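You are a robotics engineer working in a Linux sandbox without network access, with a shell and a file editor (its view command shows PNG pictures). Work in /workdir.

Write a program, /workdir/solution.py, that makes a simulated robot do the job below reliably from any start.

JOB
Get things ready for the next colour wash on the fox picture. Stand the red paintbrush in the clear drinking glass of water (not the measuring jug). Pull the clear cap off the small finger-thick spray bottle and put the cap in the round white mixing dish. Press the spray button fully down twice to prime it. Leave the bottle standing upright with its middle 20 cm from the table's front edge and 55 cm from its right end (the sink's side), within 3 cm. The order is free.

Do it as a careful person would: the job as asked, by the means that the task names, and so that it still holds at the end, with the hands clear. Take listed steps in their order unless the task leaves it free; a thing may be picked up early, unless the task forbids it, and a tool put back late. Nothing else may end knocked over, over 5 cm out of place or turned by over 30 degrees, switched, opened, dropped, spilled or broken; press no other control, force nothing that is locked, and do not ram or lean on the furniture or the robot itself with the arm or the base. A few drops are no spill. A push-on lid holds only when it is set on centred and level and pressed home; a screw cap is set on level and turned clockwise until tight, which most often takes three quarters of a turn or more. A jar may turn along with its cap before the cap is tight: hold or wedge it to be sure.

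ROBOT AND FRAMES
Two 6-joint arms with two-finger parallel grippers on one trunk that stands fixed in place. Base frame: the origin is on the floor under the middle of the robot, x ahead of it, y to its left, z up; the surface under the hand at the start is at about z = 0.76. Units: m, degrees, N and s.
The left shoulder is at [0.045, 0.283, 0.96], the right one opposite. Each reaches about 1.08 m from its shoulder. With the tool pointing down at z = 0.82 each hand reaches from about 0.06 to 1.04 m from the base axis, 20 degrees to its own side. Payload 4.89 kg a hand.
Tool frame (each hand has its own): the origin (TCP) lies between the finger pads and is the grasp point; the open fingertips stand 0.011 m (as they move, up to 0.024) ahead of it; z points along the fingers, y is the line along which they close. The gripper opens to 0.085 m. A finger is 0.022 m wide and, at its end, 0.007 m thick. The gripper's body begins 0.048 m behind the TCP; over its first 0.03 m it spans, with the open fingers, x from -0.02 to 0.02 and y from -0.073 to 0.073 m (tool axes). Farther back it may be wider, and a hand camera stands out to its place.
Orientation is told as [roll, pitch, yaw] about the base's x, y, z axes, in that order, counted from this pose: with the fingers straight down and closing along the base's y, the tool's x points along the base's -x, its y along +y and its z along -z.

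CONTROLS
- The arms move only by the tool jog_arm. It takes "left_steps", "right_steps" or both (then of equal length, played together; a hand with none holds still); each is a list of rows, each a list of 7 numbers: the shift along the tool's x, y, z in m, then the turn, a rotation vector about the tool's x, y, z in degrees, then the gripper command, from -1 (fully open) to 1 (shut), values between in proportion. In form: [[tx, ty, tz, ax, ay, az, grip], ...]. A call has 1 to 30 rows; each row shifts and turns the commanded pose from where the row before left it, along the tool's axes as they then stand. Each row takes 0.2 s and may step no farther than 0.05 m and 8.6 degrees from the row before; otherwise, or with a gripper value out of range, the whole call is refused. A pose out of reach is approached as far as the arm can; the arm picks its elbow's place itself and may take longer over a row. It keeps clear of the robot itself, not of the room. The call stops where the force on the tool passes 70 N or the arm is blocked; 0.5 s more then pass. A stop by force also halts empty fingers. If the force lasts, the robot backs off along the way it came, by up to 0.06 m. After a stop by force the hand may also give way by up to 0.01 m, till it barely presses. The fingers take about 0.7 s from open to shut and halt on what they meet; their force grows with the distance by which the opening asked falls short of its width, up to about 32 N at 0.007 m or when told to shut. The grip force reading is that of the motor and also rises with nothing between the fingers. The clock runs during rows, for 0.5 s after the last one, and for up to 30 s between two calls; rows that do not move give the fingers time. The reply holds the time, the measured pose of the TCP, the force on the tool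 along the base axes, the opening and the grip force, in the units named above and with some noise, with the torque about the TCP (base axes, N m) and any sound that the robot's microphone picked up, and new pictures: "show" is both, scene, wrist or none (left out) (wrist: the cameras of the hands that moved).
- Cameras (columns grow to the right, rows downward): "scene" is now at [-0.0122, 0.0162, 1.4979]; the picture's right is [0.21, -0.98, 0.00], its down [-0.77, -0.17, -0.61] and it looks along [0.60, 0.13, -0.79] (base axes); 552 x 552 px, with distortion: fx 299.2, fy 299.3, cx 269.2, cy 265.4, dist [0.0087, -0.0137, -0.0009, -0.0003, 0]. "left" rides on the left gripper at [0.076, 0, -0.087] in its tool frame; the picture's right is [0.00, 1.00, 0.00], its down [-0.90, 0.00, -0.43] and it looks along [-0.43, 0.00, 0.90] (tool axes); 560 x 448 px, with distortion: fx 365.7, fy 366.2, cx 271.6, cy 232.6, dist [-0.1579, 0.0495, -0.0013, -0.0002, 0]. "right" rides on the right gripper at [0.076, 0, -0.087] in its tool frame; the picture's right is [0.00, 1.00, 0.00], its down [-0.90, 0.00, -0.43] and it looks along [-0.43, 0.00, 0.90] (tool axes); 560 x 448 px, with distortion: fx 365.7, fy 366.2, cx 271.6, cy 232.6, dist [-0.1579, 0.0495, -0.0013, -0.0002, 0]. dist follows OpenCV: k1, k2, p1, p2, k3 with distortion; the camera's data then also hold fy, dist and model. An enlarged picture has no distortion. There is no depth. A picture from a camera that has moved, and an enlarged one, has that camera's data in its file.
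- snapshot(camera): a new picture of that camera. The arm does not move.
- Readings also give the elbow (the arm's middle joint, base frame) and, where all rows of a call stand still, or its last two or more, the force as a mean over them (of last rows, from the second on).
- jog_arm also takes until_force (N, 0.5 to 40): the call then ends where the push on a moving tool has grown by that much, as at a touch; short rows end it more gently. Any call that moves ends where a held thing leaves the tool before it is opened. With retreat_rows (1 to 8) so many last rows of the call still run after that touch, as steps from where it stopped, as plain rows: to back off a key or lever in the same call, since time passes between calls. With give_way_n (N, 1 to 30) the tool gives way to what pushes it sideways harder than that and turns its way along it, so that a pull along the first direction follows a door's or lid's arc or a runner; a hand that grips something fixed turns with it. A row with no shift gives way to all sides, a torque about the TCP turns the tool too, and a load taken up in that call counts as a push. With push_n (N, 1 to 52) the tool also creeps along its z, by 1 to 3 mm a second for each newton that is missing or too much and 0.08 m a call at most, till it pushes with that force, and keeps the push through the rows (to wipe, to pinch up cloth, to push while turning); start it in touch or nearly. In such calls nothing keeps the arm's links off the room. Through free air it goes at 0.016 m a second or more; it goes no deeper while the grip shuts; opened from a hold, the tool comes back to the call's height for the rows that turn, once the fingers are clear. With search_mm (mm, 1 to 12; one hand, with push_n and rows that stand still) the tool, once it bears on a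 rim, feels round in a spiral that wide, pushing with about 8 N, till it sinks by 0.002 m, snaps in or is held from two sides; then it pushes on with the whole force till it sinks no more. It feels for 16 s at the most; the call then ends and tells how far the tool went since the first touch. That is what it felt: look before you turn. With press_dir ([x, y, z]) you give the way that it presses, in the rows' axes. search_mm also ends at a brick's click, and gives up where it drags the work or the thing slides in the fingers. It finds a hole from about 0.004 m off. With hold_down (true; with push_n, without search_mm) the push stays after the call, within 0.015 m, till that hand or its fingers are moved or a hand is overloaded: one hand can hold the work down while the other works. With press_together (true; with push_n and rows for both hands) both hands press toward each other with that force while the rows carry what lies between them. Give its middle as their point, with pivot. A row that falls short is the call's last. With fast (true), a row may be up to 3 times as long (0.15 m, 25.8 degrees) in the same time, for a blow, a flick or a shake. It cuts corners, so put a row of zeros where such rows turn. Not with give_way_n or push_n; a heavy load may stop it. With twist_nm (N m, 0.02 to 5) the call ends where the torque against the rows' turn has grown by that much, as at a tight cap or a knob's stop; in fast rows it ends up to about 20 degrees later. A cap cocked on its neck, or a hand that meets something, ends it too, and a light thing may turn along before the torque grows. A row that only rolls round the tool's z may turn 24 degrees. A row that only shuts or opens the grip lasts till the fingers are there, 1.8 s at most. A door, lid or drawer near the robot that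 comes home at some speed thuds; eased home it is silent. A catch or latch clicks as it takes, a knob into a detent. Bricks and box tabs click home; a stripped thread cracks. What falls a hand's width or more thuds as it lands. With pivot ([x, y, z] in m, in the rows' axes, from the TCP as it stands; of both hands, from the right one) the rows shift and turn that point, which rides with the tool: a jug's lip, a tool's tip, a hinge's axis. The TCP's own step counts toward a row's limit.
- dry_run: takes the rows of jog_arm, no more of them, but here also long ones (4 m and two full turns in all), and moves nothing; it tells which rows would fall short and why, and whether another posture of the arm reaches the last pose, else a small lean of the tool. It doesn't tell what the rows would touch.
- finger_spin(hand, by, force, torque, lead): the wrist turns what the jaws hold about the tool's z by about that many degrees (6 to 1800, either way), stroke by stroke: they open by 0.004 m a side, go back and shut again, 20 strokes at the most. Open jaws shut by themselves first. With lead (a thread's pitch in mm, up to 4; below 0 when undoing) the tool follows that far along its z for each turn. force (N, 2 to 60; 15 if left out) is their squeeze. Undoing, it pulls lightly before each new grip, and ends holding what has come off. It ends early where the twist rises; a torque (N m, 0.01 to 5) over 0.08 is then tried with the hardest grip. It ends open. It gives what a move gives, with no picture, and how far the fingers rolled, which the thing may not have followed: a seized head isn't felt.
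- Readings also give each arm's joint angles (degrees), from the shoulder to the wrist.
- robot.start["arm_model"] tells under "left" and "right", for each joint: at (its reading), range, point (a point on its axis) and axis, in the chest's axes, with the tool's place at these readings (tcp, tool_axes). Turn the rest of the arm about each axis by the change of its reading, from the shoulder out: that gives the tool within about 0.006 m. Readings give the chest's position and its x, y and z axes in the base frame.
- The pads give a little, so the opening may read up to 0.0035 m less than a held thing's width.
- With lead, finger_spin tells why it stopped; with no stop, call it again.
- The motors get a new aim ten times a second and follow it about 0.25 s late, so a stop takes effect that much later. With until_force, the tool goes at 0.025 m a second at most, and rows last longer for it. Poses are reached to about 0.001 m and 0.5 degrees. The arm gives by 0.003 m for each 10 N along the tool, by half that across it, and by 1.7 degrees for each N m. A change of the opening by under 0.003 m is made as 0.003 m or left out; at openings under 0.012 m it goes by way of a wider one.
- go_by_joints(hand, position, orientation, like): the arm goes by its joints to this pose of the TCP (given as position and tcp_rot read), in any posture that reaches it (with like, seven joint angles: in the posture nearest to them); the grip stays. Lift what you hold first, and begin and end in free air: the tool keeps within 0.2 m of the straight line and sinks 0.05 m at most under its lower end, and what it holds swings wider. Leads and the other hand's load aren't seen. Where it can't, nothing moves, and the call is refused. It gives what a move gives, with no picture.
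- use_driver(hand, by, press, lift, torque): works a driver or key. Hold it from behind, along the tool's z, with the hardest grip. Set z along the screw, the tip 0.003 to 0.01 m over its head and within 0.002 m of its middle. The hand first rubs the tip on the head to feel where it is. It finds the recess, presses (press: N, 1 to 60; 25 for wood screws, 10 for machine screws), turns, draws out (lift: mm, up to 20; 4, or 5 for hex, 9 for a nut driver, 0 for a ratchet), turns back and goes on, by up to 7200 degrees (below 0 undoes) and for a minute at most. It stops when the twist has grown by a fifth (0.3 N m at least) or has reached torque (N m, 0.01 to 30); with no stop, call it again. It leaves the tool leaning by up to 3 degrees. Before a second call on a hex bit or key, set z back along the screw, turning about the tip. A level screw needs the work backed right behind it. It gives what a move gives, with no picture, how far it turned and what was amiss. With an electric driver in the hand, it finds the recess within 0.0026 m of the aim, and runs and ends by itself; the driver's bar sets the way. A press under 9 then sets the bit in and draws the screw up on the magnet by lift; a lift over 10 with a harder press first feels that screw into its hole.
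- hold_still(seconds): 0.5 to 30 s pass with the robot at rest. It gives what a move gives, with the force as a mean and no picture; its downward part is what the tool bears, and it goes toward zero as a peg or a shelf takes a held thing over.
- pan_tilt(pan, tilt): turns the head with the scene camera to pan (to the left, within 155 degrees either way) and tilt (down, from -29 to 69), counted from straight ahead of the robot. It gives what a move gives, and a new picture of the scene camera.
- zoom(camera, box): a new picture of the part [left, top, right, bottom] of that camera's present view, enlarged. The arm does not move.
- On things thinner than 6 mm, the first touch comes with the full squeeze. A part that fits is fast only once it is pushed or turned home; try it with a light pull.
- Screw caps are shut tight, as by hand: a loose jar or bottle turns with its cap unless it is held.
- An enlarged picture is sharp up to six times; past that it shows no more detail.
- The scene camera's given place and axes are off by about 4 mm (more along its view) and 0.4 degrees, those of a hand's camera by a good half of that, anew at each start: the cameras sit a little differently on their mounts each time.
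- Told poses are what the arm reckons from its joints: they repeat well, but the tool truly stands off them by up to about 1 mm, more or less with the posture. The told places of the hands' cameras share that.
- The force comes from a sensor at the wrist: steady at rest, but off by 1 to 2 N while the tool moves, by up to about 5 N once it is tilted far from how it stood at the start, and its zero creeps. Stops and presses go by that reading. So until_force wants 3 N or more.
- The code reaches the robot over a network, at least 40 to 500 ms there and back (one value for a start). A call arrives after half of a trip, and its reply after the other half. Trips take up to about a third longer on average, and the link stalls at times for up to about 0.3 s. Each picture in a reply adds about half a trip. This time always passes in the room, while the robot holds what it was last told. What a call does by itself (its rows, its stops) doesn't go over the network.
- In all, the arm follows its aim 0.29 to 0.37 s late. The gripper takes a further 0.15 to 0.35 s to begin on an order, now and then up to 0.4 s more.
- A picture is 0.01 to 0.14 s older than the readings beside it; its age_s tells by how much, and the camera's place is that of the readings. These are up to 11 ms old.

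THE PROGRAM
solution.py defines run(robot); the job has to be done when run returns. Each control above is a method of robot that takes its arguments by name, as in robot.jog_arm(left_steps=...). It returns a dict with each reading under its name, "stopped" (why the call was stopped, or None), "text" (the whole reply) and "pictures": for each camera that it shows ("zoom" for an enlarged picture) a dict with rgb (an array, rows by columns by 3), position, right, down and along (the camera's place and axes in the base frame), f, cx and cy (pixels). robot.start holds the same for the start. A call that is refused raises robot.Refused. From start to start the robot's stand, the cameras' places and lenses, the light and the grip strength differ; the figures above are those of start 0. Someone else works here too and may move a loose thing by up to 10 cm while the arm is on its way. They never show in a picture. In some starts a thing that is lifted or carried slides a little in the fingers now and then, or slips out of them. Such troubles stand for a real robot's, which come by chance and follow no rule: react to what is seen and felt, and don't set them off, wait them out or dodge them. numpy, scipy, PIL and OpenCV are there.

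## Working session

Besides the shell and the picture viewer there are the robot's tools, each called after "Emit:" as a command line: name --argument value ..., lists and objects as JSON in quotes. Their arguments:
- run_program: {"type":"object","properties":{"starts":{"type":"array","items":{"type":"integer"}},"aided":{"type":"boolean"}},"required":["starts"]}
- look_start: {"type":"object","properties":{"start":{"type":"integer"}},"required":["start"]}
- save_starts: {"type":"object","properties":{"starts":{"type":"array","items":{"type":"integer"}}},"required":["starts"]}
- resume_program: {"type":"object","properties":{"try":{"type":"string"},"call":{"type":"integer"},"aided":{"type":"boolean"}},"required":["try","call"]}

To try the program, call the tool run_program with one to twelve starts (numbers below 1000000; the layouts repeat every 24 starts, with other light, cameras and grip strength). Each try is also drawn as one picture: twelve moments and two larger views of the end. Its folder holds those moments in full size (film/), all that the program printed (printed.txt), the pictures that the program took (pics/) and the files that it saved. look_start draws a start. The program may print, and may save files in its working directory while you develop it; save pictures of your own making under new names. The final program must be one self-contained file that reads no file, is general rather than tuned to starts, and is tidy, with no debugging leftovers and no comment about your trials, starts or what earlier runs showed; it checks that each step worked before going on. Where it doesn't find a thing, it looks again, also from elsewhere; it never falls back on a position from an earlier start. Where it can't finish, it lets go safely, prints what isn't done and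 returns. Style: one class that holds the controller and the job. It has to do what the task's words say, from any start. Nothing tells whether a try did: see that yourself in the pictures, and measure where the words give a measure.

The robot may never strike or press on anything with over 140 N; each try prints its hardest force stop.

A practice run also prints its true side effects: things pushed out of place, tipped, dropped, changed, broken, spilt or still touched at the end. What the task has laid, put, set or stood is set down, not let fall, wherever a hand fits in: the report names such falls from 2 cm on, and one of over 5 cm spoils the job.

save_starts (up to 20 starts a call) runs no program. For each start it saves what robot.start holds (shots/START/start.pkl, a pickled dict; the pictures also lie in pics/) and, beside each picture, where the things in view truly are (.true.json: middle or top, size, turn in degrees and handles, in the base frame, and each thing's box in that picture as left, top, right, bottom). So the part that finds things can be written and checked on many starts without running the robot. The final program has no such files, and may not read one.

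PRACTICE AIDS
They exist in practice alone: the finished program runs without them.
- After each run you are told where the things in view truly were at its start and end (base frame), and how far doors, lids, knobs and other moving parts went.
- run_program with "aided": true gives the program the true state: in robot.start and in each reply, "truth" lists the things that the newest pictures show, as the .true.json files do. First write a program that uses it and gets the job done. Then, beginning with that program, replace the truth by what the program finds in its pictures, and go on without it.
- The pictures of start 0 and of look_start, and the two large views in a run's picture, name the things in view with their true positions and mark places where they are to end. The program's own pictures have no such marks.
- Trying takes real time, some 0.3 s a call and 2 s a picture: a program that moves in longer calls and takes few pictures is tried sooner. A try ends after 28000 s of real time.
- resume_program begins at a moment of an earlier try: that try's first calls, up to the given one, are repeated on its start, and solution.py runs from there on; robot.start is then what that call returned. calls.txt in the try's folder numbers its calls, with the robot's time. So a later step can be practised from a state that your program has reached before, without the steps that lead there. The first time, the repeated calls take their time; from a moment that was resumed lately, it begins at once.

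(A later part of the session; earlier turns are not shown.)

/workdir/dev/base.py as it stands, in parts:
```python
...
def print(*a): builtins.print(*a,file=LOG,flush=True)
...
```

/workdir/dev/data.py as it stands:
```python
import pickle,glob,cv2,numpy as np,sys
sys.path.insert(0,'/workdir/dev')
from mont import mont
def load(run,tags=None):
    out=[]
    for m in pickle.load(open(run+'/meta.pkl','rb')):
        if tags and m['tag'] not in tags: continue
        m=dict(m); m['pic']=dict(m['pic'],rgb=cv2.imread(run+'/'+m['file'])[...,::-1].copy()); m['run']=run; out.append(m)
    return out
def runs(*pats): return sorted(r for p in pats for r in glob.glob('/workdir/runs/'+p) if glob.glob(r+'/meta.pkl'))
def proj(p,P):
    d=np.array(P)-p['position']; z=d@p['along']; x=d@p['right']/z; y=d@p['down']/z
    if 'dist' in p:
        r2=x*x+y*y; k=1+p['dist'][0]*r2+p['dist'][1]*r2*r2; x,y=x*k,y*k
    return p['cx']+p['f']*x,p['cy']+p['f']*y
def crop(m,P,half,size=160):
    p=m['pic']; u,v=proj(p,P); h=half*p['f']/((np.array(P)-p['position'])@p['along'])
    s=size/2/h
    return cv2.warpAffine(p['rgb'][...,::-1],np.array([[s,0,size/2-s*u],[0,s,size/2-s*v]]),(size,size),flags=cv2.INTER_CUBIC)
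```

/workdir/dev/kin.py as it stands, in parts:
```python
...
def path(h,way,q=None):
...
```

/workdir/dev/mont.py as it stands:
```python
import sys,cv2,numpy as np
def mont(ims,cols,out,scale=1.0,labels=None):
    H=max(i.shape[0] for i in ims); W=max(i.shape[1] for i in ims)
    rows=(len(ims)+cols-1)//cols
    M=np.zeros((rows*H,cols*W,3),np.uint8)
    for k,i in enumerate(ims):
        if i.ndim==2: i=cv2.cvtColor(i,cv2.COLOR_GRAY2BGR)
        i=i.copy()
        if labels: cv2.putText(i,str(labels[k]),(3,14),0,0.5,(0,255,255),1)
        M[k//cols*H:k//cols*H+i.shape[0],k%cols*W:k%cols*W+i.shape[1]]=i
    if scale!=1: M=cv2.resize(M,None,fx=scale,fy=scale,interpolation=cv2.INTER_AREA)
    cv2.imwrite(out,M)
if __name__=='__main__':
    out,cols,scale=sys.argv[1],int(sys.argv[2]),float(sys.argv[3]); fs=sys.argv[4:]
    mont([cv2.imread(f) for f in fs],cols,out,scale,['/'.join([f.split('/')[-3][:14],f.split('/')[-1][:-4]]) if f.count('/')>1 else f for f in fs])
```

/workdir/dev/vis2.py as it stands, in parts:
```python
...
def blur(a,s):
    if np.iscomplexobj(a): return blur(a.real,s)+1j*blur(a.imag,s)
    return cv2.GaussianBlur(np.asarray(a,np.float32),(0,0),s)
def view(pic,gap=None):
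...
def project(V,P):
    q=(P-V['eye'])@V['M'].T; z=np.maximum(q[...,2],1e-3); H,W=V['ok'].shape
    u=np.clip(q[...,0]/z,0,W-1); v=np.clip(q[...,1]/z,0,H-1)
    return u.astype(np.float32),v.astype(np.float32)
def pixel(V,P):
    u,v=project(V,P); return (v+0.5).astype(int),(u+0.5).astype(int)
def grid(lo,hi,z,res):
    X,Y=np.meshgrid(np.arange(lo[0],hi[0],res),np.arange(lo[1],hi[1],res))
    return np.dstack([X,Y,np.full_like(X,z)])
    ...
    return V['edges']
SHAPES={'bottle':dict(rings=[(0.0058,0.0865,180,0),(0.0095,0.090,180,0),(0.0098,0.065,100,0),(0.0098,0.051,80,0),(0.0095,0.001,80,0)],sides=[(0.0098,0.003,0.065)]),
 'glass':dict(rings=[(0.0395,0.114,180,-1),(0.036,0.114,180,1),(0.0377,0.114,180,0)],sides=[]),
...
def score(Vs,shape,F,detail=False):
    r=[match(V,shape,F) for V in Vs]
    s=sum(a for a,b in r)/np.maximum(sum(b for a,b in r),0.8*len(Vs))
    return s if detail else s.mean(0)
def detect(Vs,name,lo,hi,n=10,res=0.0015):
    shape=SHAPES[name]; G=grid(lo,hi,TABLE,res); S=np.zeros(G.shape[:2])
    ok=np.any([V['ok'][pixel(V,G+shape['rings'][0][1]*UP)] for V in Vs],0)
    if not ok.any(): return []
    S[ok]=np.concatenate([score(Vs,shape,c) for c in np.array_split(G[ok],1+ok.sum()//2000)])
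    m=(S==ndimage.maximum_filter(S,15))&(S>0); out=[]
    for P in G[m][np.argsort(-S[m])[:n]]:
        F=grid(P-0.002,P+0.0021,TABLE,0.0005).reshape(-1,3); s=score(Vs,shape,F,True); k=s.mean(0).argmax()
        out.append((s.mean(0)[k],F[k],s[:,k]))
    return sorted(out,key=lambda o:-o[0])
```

```bash
cd /workdir && cat > tmp/v.py <<'EOF'
import sys; sys.path.insert(0,'dev')
from data import *
ims=[];lab=[]
for r in runs('015_*'):
    ms=load(r,('up','near','down','far'))
    for m in ms[2::4]:
        im=m['pic']['rgb'][...,::-1].astype(np.float32); im=(im*110/np.median(im[:150])).clip(0,255).astype(np.uint8)
        ims.append(im); lab.append(r[-2:]+m['tag'])
print(ims[0].shape,m['pic']['f'])
mont(ims,5,'tmp/m.png',0.5,lab)
EOF
python3 tmp/v.py
```

```text
(445, 560, 3) 870.8
```

View /workdir/tmp/m.png

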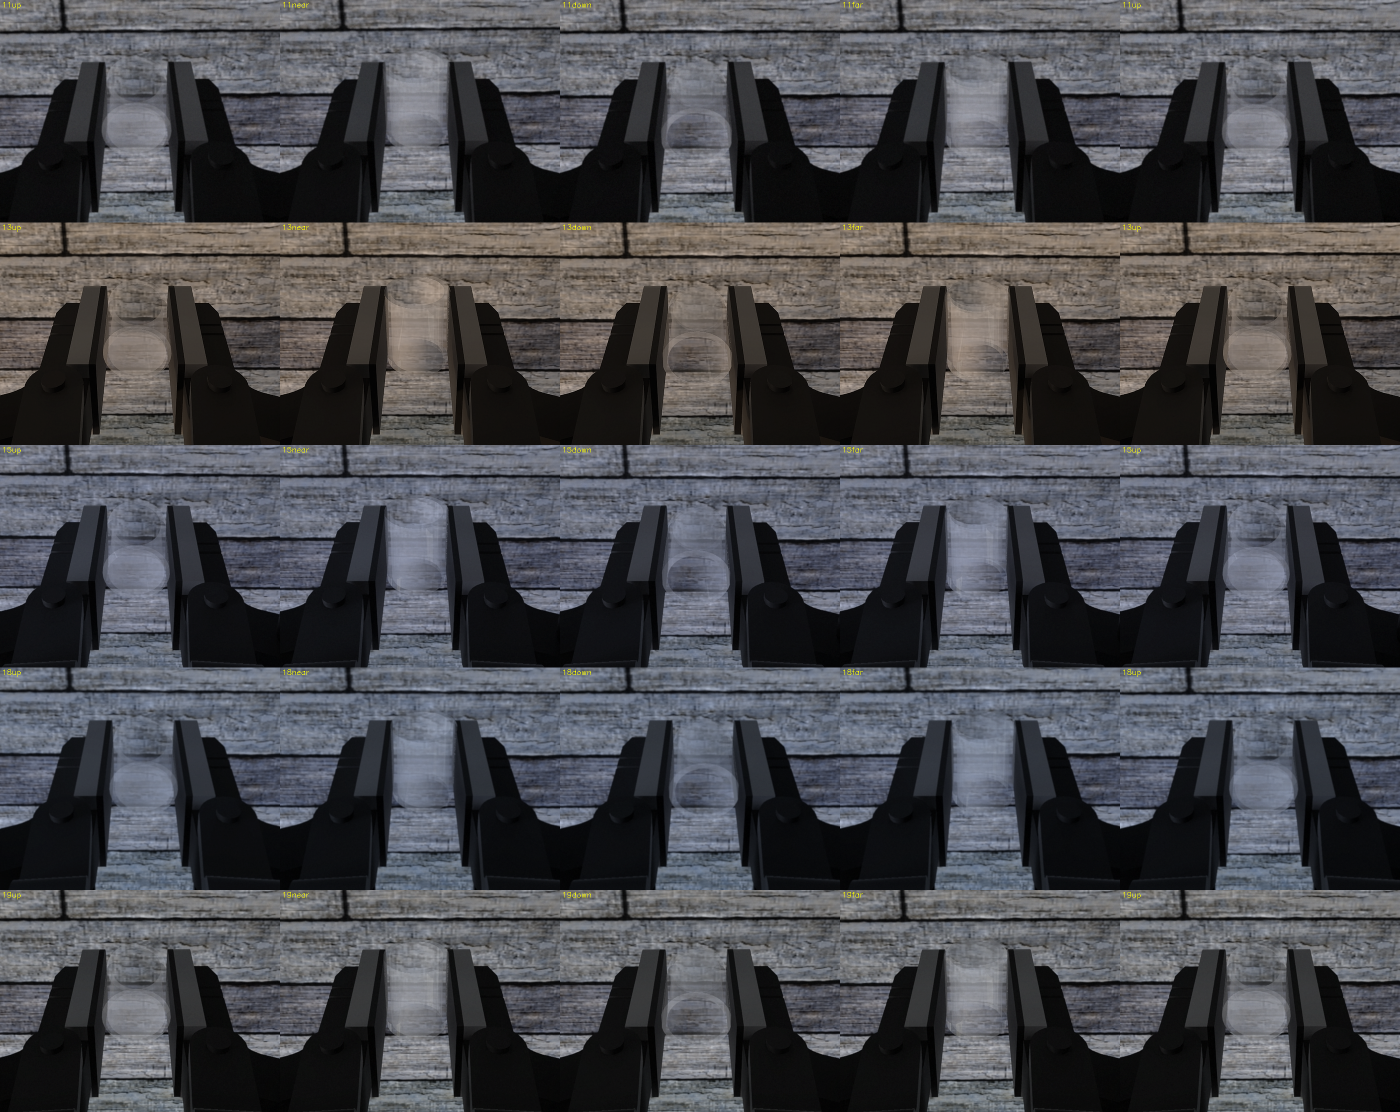

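```bash
cd /workdir && cat > tmp/t9.py <<'EOF'
import sys; sys.path.insert(0,'dev')
from data import *; from vis2 import *
def grain(V,G):
    g=cv2.remap(blur(V['rgb'].mean(2),1.0),*project(V,G),cv2.INTER_LINEAR)
    return blur(g,1)-blur(g,5)
def clarity(V,W,centre,axis,side):
    other=np.cross(axis,side); a=np.linspace(-0.0045,0.0045,15)
    out=[]
    mid=V['eye']+(centre-V['eye'])*(TABLE-V['eye'][2])/(centre[2]-V['eye'][2])
    res=0.0004; G=grid(mid-0.05,mid+0.05,TABLE,res)
    A,B=grain(V,G),grain(W,G)
    d=G-V['eye']; masks=[]
    for s in (1,-1):
        c=centre+s*0.0125*axis; P=V['eye']+d*(((c-V['eye'])@axis)/(d@axis))[...,None]
        masks.append(np.linalg.norm(P-c,axis=-1)<0.0055)
    both=masks[0]|masks[1]
    sh=[np.roll(B,(i,j),(0,1)) for i in range(-4,5) for j in range(-4,5)]
    B=max(sh,key=lambda b:(b*A)[both].sum()/np.linalg.norm(b[both]))
    return [(A*B)[m].sum()/(B*B)[m].sum() for m in masks]+[W['ok'][pixel(W,G[both])].mean()]
for r in runs('015_*'):
    ms=load(r,('up','near','down','far')); line=r[-2:]
    for i in range(0,20,4):
        line+=' |'+ms[i]['tag']
        for a,b in ((1,0),(2,3)):
            m=ms[i+a]; p,R=m['poses']['right']; V=view(m['pic']); W=view(ms[i+b]['pic'])
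            lying=m['tag'] in('near','far'); centre=p+R[:,2]*(0.0175 if lying else 0.0145)
            c=clarity(V,W,centre,R[:,0] if lying else R[:,2],R[:,1])
            line+=' %.2f/%.2f'%tuple(c[:2])+('' if c[2]>0.99 else '(%.1f)'%c[2])
    print(line)
EOF
python3 tmp/t9.py
```

```text
11 |up -0.07/0.28(0.6) -0.20/0.22(0.6) |near 0.08/0.26(0.6) 0.26/0.27(0.6) |down -0.05/0.56(0.6) 0.02/0.49(0.6) |far -0.03/0.48(0.6) -0.31/0.42(0.6) |up -0.05/0.27(0.6) -0.21/0.25(0.6)
13 |up 0.06/0.25(0.6) -0.04/0.22(0.6) |near 0.09/0.29(0.6) 0.09/0.35(0.6) |down 0.06/0.64(0.6) -0.02/0.53(0.6) |far 0.02/0.45(0.6) 0.07/0.45(0.6) |up 0.03/0.23(0.6) -0.09/0.22(0.6)
15 |up 0.12/0.21(0.6) -0.34/0.23(0.6) |near 0.05/0.25(0.6) 0.22/0.23(0.6) |down -0.01/0.48(0.6) 0.01/0.47(0.6) |far -0.04/0.43(0.6) 0.04/0.48(0.6) |up -0.04/0.21(0.6) -0.11/0.21(0.6)
18 |up 0.10/0.24(0.6) -0.06/0.32(0.6) |near 0.02/0.20(0.6) 0.23/0.28(0.6) |down -0.01/0.56(0.6) -0.02/0.52(0.6) |far -0.12/0.37(0.6) 0.10/0.34(0.6) |up 0.17/0.20(0.6) 0.01/0.24(0.6)
19 |up 0.06/0.29(0.6) -0.18/0.26(0.6) |near 0.18/0.25(0.6) 0.16/0.29(0.6) |down 0.08/0.62(0.6) 0.01/0.55(0.6) |far 0.07/0.51(0.6) -0.13/0.38(0.6) |up 0.10/0.27(0.6) -0.17/0.25(0.6)
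```

```bash
cd /workdir && sed -i 's/for a,b in ((1,0),(2,3)):/for a,b in ((2,0),(1,0)):/; s/^    both=masks\[0\]|masks\[1\]/    vis=cv2.erode(W["ok"][pixel(W,G)].astype(np.uint8),np.ones((9,9)))>0; cov=vis[masks[0]].mean(); masks=[m\&vis for m in masks]; both=masks[0]|masks[1]/; s/\[W\[.ok.\]\[pixel(W,G\[both\])\].mean()\]/[cov]/' tmp/t9.py && python3 tmp/t9.py 2>/dev/null
```

```text
11 |up 0.63/0.32(0.9) nan/0.28(0.0) |near 0.51/0.45(0.1) nan/0.26(0.0) |down 0.33/0.44(0.9) nan/0.56(0.0) |far 0.26/0.55(0.0) nan/0.48(0.0) |up 0.59/0.20(0.9) nan/0.27(0.0)
13 |up 0.69/0.30(0.9) nan/0.25(0.0) |near 0.41/0.33(0.0) nan/0.29(0.0) |down 0.38/0.47(0.8) nan/0.64(0.0) |far 0.34/0.48(0.1) nan/0.45(0.0) |up 0.65/0.32(0.9) nan/0.23(0.0)
15 |up 0.66/0.33(0.9) nan/0.21(0.0) |near 0.57/0.41(0.0) nan/0.25(0.0) |down 0.31/0.30(0.9) nan/0.48(0.0) |far 0.25/0.68(0.0) nan/0.43(0.0) |up 0.57/0.27(0.9) nan/0.21(0.0)
18 |up 0.63/0.49(0.9) nan/0.26(0.0) |near 0.51/0.96(0.0) nan/0.21(0.0) |down 0.28/0.69(0.8) nan/0.56(0.0) |far 0.51/1.08(0.0) nan/0.37(0.0) |up 0.68/0.38(0.9) nan/0.24(0.0)
19 |up 0.65/0.32(0.9) nan/0.29(0.0) |near 0.43/0.50(0.0) nan/0.29(0.0) |down 0.39/0.60(0.9) nan/0.62(0.0) |far -0.06/0.91(0.0) nan/0.51(0.0) |up 0.63/0.31(0.9) nan/0.27(0.0)
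```

```bash
cd /workdir && python3 - <<'EOF'
s=open('dev/vis2.py').read()
s=s.replace("(0.0095,0.090,180,0),(0.0098,0.065","(0.0098,0.065")
s=s.replace("return s if detail else s.mean(0)","return s if detail else gm(s)").replace("k=s.mean(0).argmax()","k=gm(s).argmax()").replace("out.append((s.mean(0)[k]","out.append((gm(s)[k]")
s+="\ndef gm(s): return np.exp(np.log(np.maximum(s,0.05)).mean(0))\n"
open('dev/vis2.py','w').write(s)
EOF
python3 - <<'EOF'
import sys; sys.path.insert(0,'/workdir/dev')
import pickle
print([(i,m['tag']) for i,m in enumerate(pickle.load(open('/workdir/runs/015_start11/meta.pkl','rb')))][:9])
EOF
time python3 tmp/t2.py bottle 0.12 015:3+4 013:3+4 015:5+6 013:5+6 015:5 015:7 012:3 012:6 011:17 011:15 & (python3 tmp/t2.py bottle 0.4 011:4; python3 tmp/t2.py glass 0.15 015:3+4 015:1 011:4; python3 tmp/t2.py dish 0.12 015:28 015:29 ) > tmp/o2.txt; wait; cat tmp/o2.txt
```

```text
[(0, 'scene'), (1, 'tile'), (2, 'reftile'), (3, 'two'), (4, 'two'), (5, 'twogoal'), (6, 'twogoal'), (7, 'gripped'), (8, 'up')]
015:3+4 two 5 min 0.63 med 0.72 err [ 1.3 -0.2] max [3. 3.] parts [0.8  0.6  0.8  0.71 0.73 0.65] min [0.65 0.47 0.69 0.66 0.66 0.59]
      false 0.39 15 [ 0.74 -0.23] [0.31 0.54 0.7  0.19 0.26 0.64]
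013:3+4 two 5 min 0.65 med 0.69 err [ 0.8 -0.1] max [3. 3.] parts [0.78 0.6  0.75 0.7  0.76 0.64] min [0.67 0.53 0.64 0.63 0.68 0.62]
      false 0.40 15 [ 0.73 -0.23] [0.28 0.49 0.72 0.19 0.33 0.63]
015:5+6 twogoal 5 min 0.59 med 0.63 err [ 2.1 -0.2] max [3.5 2.5] parts [0.65 0.55 0.74 0.8  0.56 0.51] min [0.59 0.45 0.7  0.76 0.52 0.43]
      false 0.38 11 [ 0.49 -0.13] [0.19 0.36 0.35 0.63 0.34 0.57]
013:5+6 twogoal 5 min 0.60 med 0.62 err [ 1.5 -0.3] max [3.  2.5] parts [0.66 0.55 0.71 0.8  0.58 0.48] min [0.64 0.46 0.5  0.7  0.54 0.42]
      false 0.39 20 [ 0.49 -0.08] [0.18 0.37 0.33 0.57 0.38 0.73]
015:5 twogoal 5 min 0.51 med 0.57 err [ 1.8 -0.6] max [3.5 4. ] parts [0.79 0.56 0.63 0.79 0.5  0.4 ] min [0.77 0.46 0.45 0.74 0.3  0.27]
      false 0.38 13 [ 0.47 -0.16] [0.15 0.24 0.29 0.44 0.94 0.64]
015:7 gripped 5 min 0.77 med 0.81 err [ 0.9 -0.5] max [2.5 2.5] parts [0.57 0.76 0.86 0.89 0.89 0.94] min [0.55 0.72 0.73 0.86 0.83 0.92]
      false 0.47 18 [ 0.42 -0.03] [0.28 0.22 0.38 0.69 0.89 0.73]
012:3 bottle 6 min 0.77 med 0.80 err [1.2 0. ] max [4. 3.] parts [0.65 0.82 0.91 0.86 0.8  0.85] min [0.63 0.68 0.84 0.74 0.74 0.8 ]
      false 0.58 12 [ 0.76 -0.18] [0.35 0.6  0.6  0.54 0.58 1.  ]
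012:6 bottle 6 min 0.58 med 0.65 err [2. 0.] max [5. 3.] parts [0.49 0.65 0.67 0.82 0.74 0.61] min [0.26 0.57 0.58 0.77 0.66 0.37]
      false 0.45 12 [ 0.44 -0.13] [0.17 0.43 0.51 0.63 0.35 0.97]
011:17 bottle 12 min 0.60 med 0.64 err [1.3 0.5] max [4.5 2.5] parts [0.46 0.68 0.68 0.83 0.72 0.6 ] min [0.37 0.58 0.56 0.78 0.61 0.46]
      false 0.51 21 [ 0.44 -0.13] [0.22 0.48 0.65 0.58 0.45 0.96]
011:15 bottle 12 min 0.67 med 0.74 err [0.9 0.3] max [4.5 3. ] parts [0.49 0.8  0.83 0.83 0.74 0.8 ] min [0.41 0.76 0.55 0.72 0.63 0.64]
      false 0.56 12 [ 0.76 -0.18] [0.43 0.57 0.67 0.41 0.48 0.98]
011:4 tile 12 min 0.62 med 0.67 err [-1.2 -1.2] max [11.   9.5] parts [0.72 0.59 0.73 0.59 0.84 0.72] min [0.59 0.41 0.52 0.48 0.7  0.4 ]
      false 0.53 12 [0.89 0.01] [0.31 0.66 0.52 0.71 0.5  0.59]
015:3+4 two 5 min 0.65 med 0.70 err [ 1.6 -1.8] max [3.  4.5] parts [0.7  0.74 0.7 ] min [0.59 0.67 0.66]
      false 0.28 13 [ 0.7  -0.04] [0.26 0.34 0.27]
015:1 tile 5 min 0.63 med 0.71 err [-5.8 -2.1] max [13.5  9.5] parts [0.55 0.76 0.84] min [0.52 0.61 0.75]
      false 0.39 19 [ 0.69 -0.03] [0.39 0.42 0.35]
011:4 tile 12 min 0.64 med 0.75 err [-2.8 -1.6] max [14.   8.5] parts [0.69 0.83 0.83] min [0.41 0.63 0.76]
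      false 0.39 11 [0.82 0.02] [0.36 0.44 0.36]
015:28 heldcap 5 min 0.60 med 0.68 err [1.6 0.7] max [4.  2.5] parts [0.68] min [0.6]
      false 0.60 13 [ 0.78 -0.44] [0.6]
015:29 heldcap 5 min 0.58 med 0.68 err [1.7 0.5] max [4.5 2.5] parts [0.68] min [0.58]
      false 0.55 15 [ 0.79 -0.45] [0.55]
real	0m34.997s
user	0m34.243s
sys	0m0.416s
```

```bash
cd /workdir; ls; ls dev tmp runs | head -120; cat dev/base.py; cat dev/vis2.py
```

```text
dev
pics
runs
shots
solution.py
start0
tmp
dev:
base.py
collect1.py
data.py
exp2.py
exp3.py
kin.py
mont.py
vis0.py
vis1.py
vis2.py

runs:
003_start7
004_start0
005_start0
006_start0
007_start0
008_start1
009_start2
009_start3
009_start4
009_start5
009_start6
009_start7
009_start8
009_start9
010_start6
011_start10
011_start11
011_start12
011_start13
011_start14
011_start15
011_start16
011_start17
011_start18
011_start19
011_start20
011_start21
012_start10
012_start11
012_start12
012_start13
012_start18
012_start19
013_start11
013_start13
013_start15
013_start18
013_start20
014_start13
015_start11
015_start13
015_start15
015_start18
015_start19

tmp:
h0.png
h1.png
m.png
m2.png
o2.txt
sc0.png
sc1.png
sc2.png
sc3.png
summ.py
t1.py
t2.py
t3.py
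t4.py
t5.py
t6.py
t7.py
t8.py
t9.py
v.py
v1.py
import numpy as np, cv2, pickle, builtins
LOG=open('log.txt','w')
def print(*a): builtins.print(*a,file=LOG,flush=True)
say=builtins.print
from scipy.spatial.transform import Rotation as Rot
DOWN = np.diag([-1.0, 1.0, -1.0])
def rpy(r=0,p=0,y=0): return Rot.from_euler('xyz',[r,p,y],degrees=True).as_matrix()@DOWN
class Ctl:
    def __init__(s, robot):
        s.robot=robot; s.r=robot.start; s.grip={'left':-1.0,'right':-1.0}; s.truth={}
        s.meta=[]; s.note(robot.start); s.cmd={h:s.pose(h) for h in s.grip}; s.last={}
    def note(s,r):
        s.r={**s.r,**r}
        for t in (r.get('truth') or []): s.truth[t['name']]=t
        if r.get('heard'): print('   HEARD',r['heard'])
        return r
    def pose(s,h): return np.array(s.r[h+'_position']), rpy(*s.r[h+'_tcp_rot'])
    def rows(s,h,p,R,step=0.04,ang=7.5):
        p0,R0=s.cmd[h]; p=np.array(p,float)
        rv=Rot.from_matrix(R0.T@R).as_rotvec()
        n=max(1,int(np.ceil(max(np.linalg.norm(p-p0)/step,np.degrees(np.linalg.norm(rv))/ang))))
        out=[]
        for i in range(n):
            Ri=R0@Rot.from_rotvec(rv*i/n).as_matrix()
            out.append([*map(float,Ri.T@(p-p0)/n),*map(float,np.degrees(rv)/n),s.grip[h]])
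        return out
    def move(s,h,p,R=None,step=0.04,ang=7.5,tag='',**kw):
        if R is None: R=s.cmd[h][1]
        rows=s.rows(h,p,R,step,ang)
        for i in range(0,len(rows),30):
            r=s.note(s.robot.jog_arm(**{h+'_steps':rows[i:i+30]},**kw))
            if r['stopped']: break
        q,Q=s.pose(h)
        off=np.linalg.norm(q-p)>0.005 and tag!='press'
        if off and not r['stopped']: say('SHORT',p,q,r['text'][:200]); raise RuntimeError('short')
        s.cmd[h]=(q,Q) if r['stopped'] else (np.array(p,float),R)
        print(h[0],tag,'t',r['t'],'at',np.round(q,4),'err',np.round((q-p)*1000,1),'F',r[h+'_force'],'w',r[h+'_width'],r[h+'_grip_force'],(r['stopped'] or '')[:90])
        return r
    def jaw(s,h,w):
        s.grip[h]=float(np.clip(1-2*w/0.085,-1,1))
        r=s.note(s.robot.jog_arm(**{h+'_steps':[[0,0,0,0,0,0,s.grip[h]]]}))
        print(h[0],'jaw',w,'t',r['t'],'w',r[h+'_width'],r[h+'_grip_force'],'F',r[h+'_force'],r['stopped'])
        return r
    def keep(s,tag,c,p):
        name='d%03d_%s.png'%(len(s.meta),tag); cv2.imwrite(name,p['rgb'][...,::-1])
        s.meta.append(dict(tag=tag,cam=c,file=name,pic={k:v for k,v in p.items() if k!='rgb'},truth=dict(s.truth),fresh=[t['name'] for t in s.r.get('truth') or []],poses={h:s.pose(h) for h in s.grip},width={h:s.r[h+'_width'] for h in s.grip}))
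        pickle.dump(s.meta,open('meta.pkl','wb')); return p
    def snap(s,c,tag='x'): return s.keep(tag,c,s.note(s.robot.snapshot(camera=c))['pictures'][c])
    def box(s,c,b,tag): return s.keep(tag,c,s.note(s.robot.zoom(camera=c,box=[int(v) for v in b]))['pictures']['zoom'])
    def zoom(s,c,pic,P,half,tag='z'):
        d=np.array(P)-pic['position']; z=d@pic['along']
        u=pic['cx']+pic['f']*(d@pic['right'])/z; v=pic['cy']+pic['f']*(d@pic['down'])/z
        H,W=pic['rgb'].shape[:2]
        u=np.clip(u,half,W-half); v=np.clip(v,half,H-half)
        r=s.note(s.robot.zoom(camera=c,box=[int(u-half),int(v-half),int(u+half),int(v+half)]))
        return s.keep(tag,c,r['pictures']['zoom'])
    def T(s,n): return np.array(s.truth[n]['centre'])
    def tr(s,*ns):
        for n in ns:
            if n in s.truth: print('   TRUE',*[v for k,v in s.truth[n].items() if k in('name','centre','tilt','yaw','now')])
import numpy as np, cv2
from scipy import ndimage
TABLE=0.76
UP=np.array([0,0,1.0])
def unit(v): return v/(np.linalg.norm(v,axis=-1,keepdims=True)+1e-12)
def blur(a,s):
    if np.iscomplexobj(a): return blur(a.real,s)+1j*blur(a.imag,s)
    return cv2.GaussianBlur(np.asarray(a,np.float32),(0,0),s)
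def view(pic,gap=None):
    rgb=pic['rgb']; H,W=rgb.shape[:2]; f=pic['f']; cx,cy=pic['cx'],pic['cy']
    ok=np.ones((H,W),np.uint8)
    if 'dist' in pic:
        K=np.array([[f,0,cx],[0,pic.get('fy',f),cy],[0,0,1]]); pad=30
        N=np.array([[f,0,cx+pad],[0,f,cy+pad],[0,0,1]]); cx+=pad; cy+=pad
        m=cv2.initUndistortRectifyMap(K,np.array(pic['dist'],float),None,N,(W+2*pad,H+2*pad),cv2.CV_32FC1)
        rgb=cv2.remap(rgb,*m,cv2.INTER_CUBIC,borderMode=cv2.BORDER_REPLICATE); ok=cv2.remap(ok,*m,cv2.INTER_NEAREST)
    v,u=np.indices(ok.shape); ok=ok>0
    if gap is not None: ok&=((v-cy)/f<0.09)|(abs(u-cx)/f<gap/0.28)
    ok[[0,-1]]=False; ok[:,[0,-1]]=False
    A=np.array([pic['right'],pic['down'],pic['along']],float)
    return dict(rgb=rgb.astype(np.float32),ok=ok,eye=np.array(pic['position'],float),axes=A,f=f,M=np.array([[f,0,cx],[0,f,cy],[0,0,1]])@A)
def project(V,P):
    q=(P-V['eye'])@V['M'].T; z=np.maximum(q[...,2],1e-3); H,W=V['ok'].shape
    u=np.clip(q[...,0]/z,0,W-1); v=np.clip(q[...,1]/z,0,H-1)
    return u.astype(np.float32),v.astype(np.float32)
def pixel(V,P):
    u,v=project(V,P); return (v+0.5).astype(int),(u+0.5).astype(int)
def grid(lo,hi,z,res):
    X,Y=np.meshgrid(np.arange(lo[0],hi[0],res),np.arange(lo[1],hi[1],res))
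    return np.dstack([X,Y,np.full_like(X,z)])
def fields(V):
    if 'edges' not in V:
        s=max(0.8,0.0005*V['f']/(V['eye'][2]-TABLE)); l=blur(np.log(V['rgb'].mean(2)+15),s)
        g=(cv2.Sobel(l,-1,1,0)+1j*cv2.Sobel(l,-1,0,1))*s/8*V['ok']; e=abs(g)**2
        V['edges']=g/np.sqrt(e+0.008**2),blur(g*g,s)/(blur(e,s)+0.008**2)
    return V['edges']
SHAPES={'bottle':dict(rings=[(0.0058,0.0865,180,0),(0.0098,0.065,100,0),(0.0098,0.051,80,0),(0.0095,0.001,80,0)],sides=[(0.0098,0.003,0.065)]),
 'glass':dict(rings=[(0.0395,0.114,180,-1),(0.036,0.114,180,1),(0.0377,0.114,180,0)],sides=[]),
 'dish':dict(rings=[(0.06,0.016,180,1)],sides=[])}
def match(V,shape,foot,axis=UP,N=20):
    foot=foot[...,None,:]
    side=unit(np.cross(axis,V['eye']-foot)); front=np.cross(side,axis); parts=[]
    for r,h,arc,sign in shape['rings']:
        a=np.radians(arc*(np.arange(N)*2+1-N)/N)[:,None]; n=np.cos(a)*front+np.sin(a)*side
        parts.append((foot+h*axis+r*n,np.cos(a)*side-np.sin(a)*front,sign))
    for r,h0,h1 in shape['sides']:
        parts+=[(foot+np.linspace(h0,h1,N)[:,None]*axis+r*n,axis,0) for n in (side,-side)]
    out=[];seen=[]
    for P,t,sign in parts:
        n=np.cross(P-V['eye'],t)@(V['axes'][0]-1j*V['axes'][1]); n/=abs(n)+1e-12
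        at=pixel(V,P); ok=V['ok'][at]
        s=-sign*(fields(V)[0][at]*n).real if sign else (fields(V)[1][at]*n*n).real
        out.append((s*ok).mean(-1)); seen.append(ok.mean(-1))
    return np.array(out),np.array(seen)
def score(Vs,shape,F,detail=False):
    r=[match(V,shape,F) for V in Vs]
    s=sum(a for a,b in r)/np.maximum(sum(b for a,b in r),0.8*len(Vs))
    return s if detail else gm(s)
def detect(Vs,name,lo,hi,n=10,res=0.0015):
    shape=SHAPES[name]; G=grid(lo,hi,TABLE,res); S=np.zeros(G.shape[:2])
    ok=np.any([V['ok'][pixel(V,G+shape['rings'][0][1]*UP)] for V in Vs],0)
    if not ok.any(): return []
    S[ok]=np.concatenate([score(Vs,shape,c) for c in np.array_split(G[ok],1+ok.sum()//2000)])
    m=(S==ndimage.maximum_filter(S,15))&(S>0); out=[]
    for P in G[m][np.argsort(-S[m])[:n]]:
        F=grid(P-0.002,P+0.0021,TABLE,0.0005).reshape(-1,3); s=score(Vs,shape,F,True); k=gm(s).argmax()
        out.append((gm(s)[k],F[k],s[:,k]))
    return sorted(out,key=lambda o:-o[0])

def gm(s): return np.exp(np.log(np.maximum(s,0.05)).mean(0))
```

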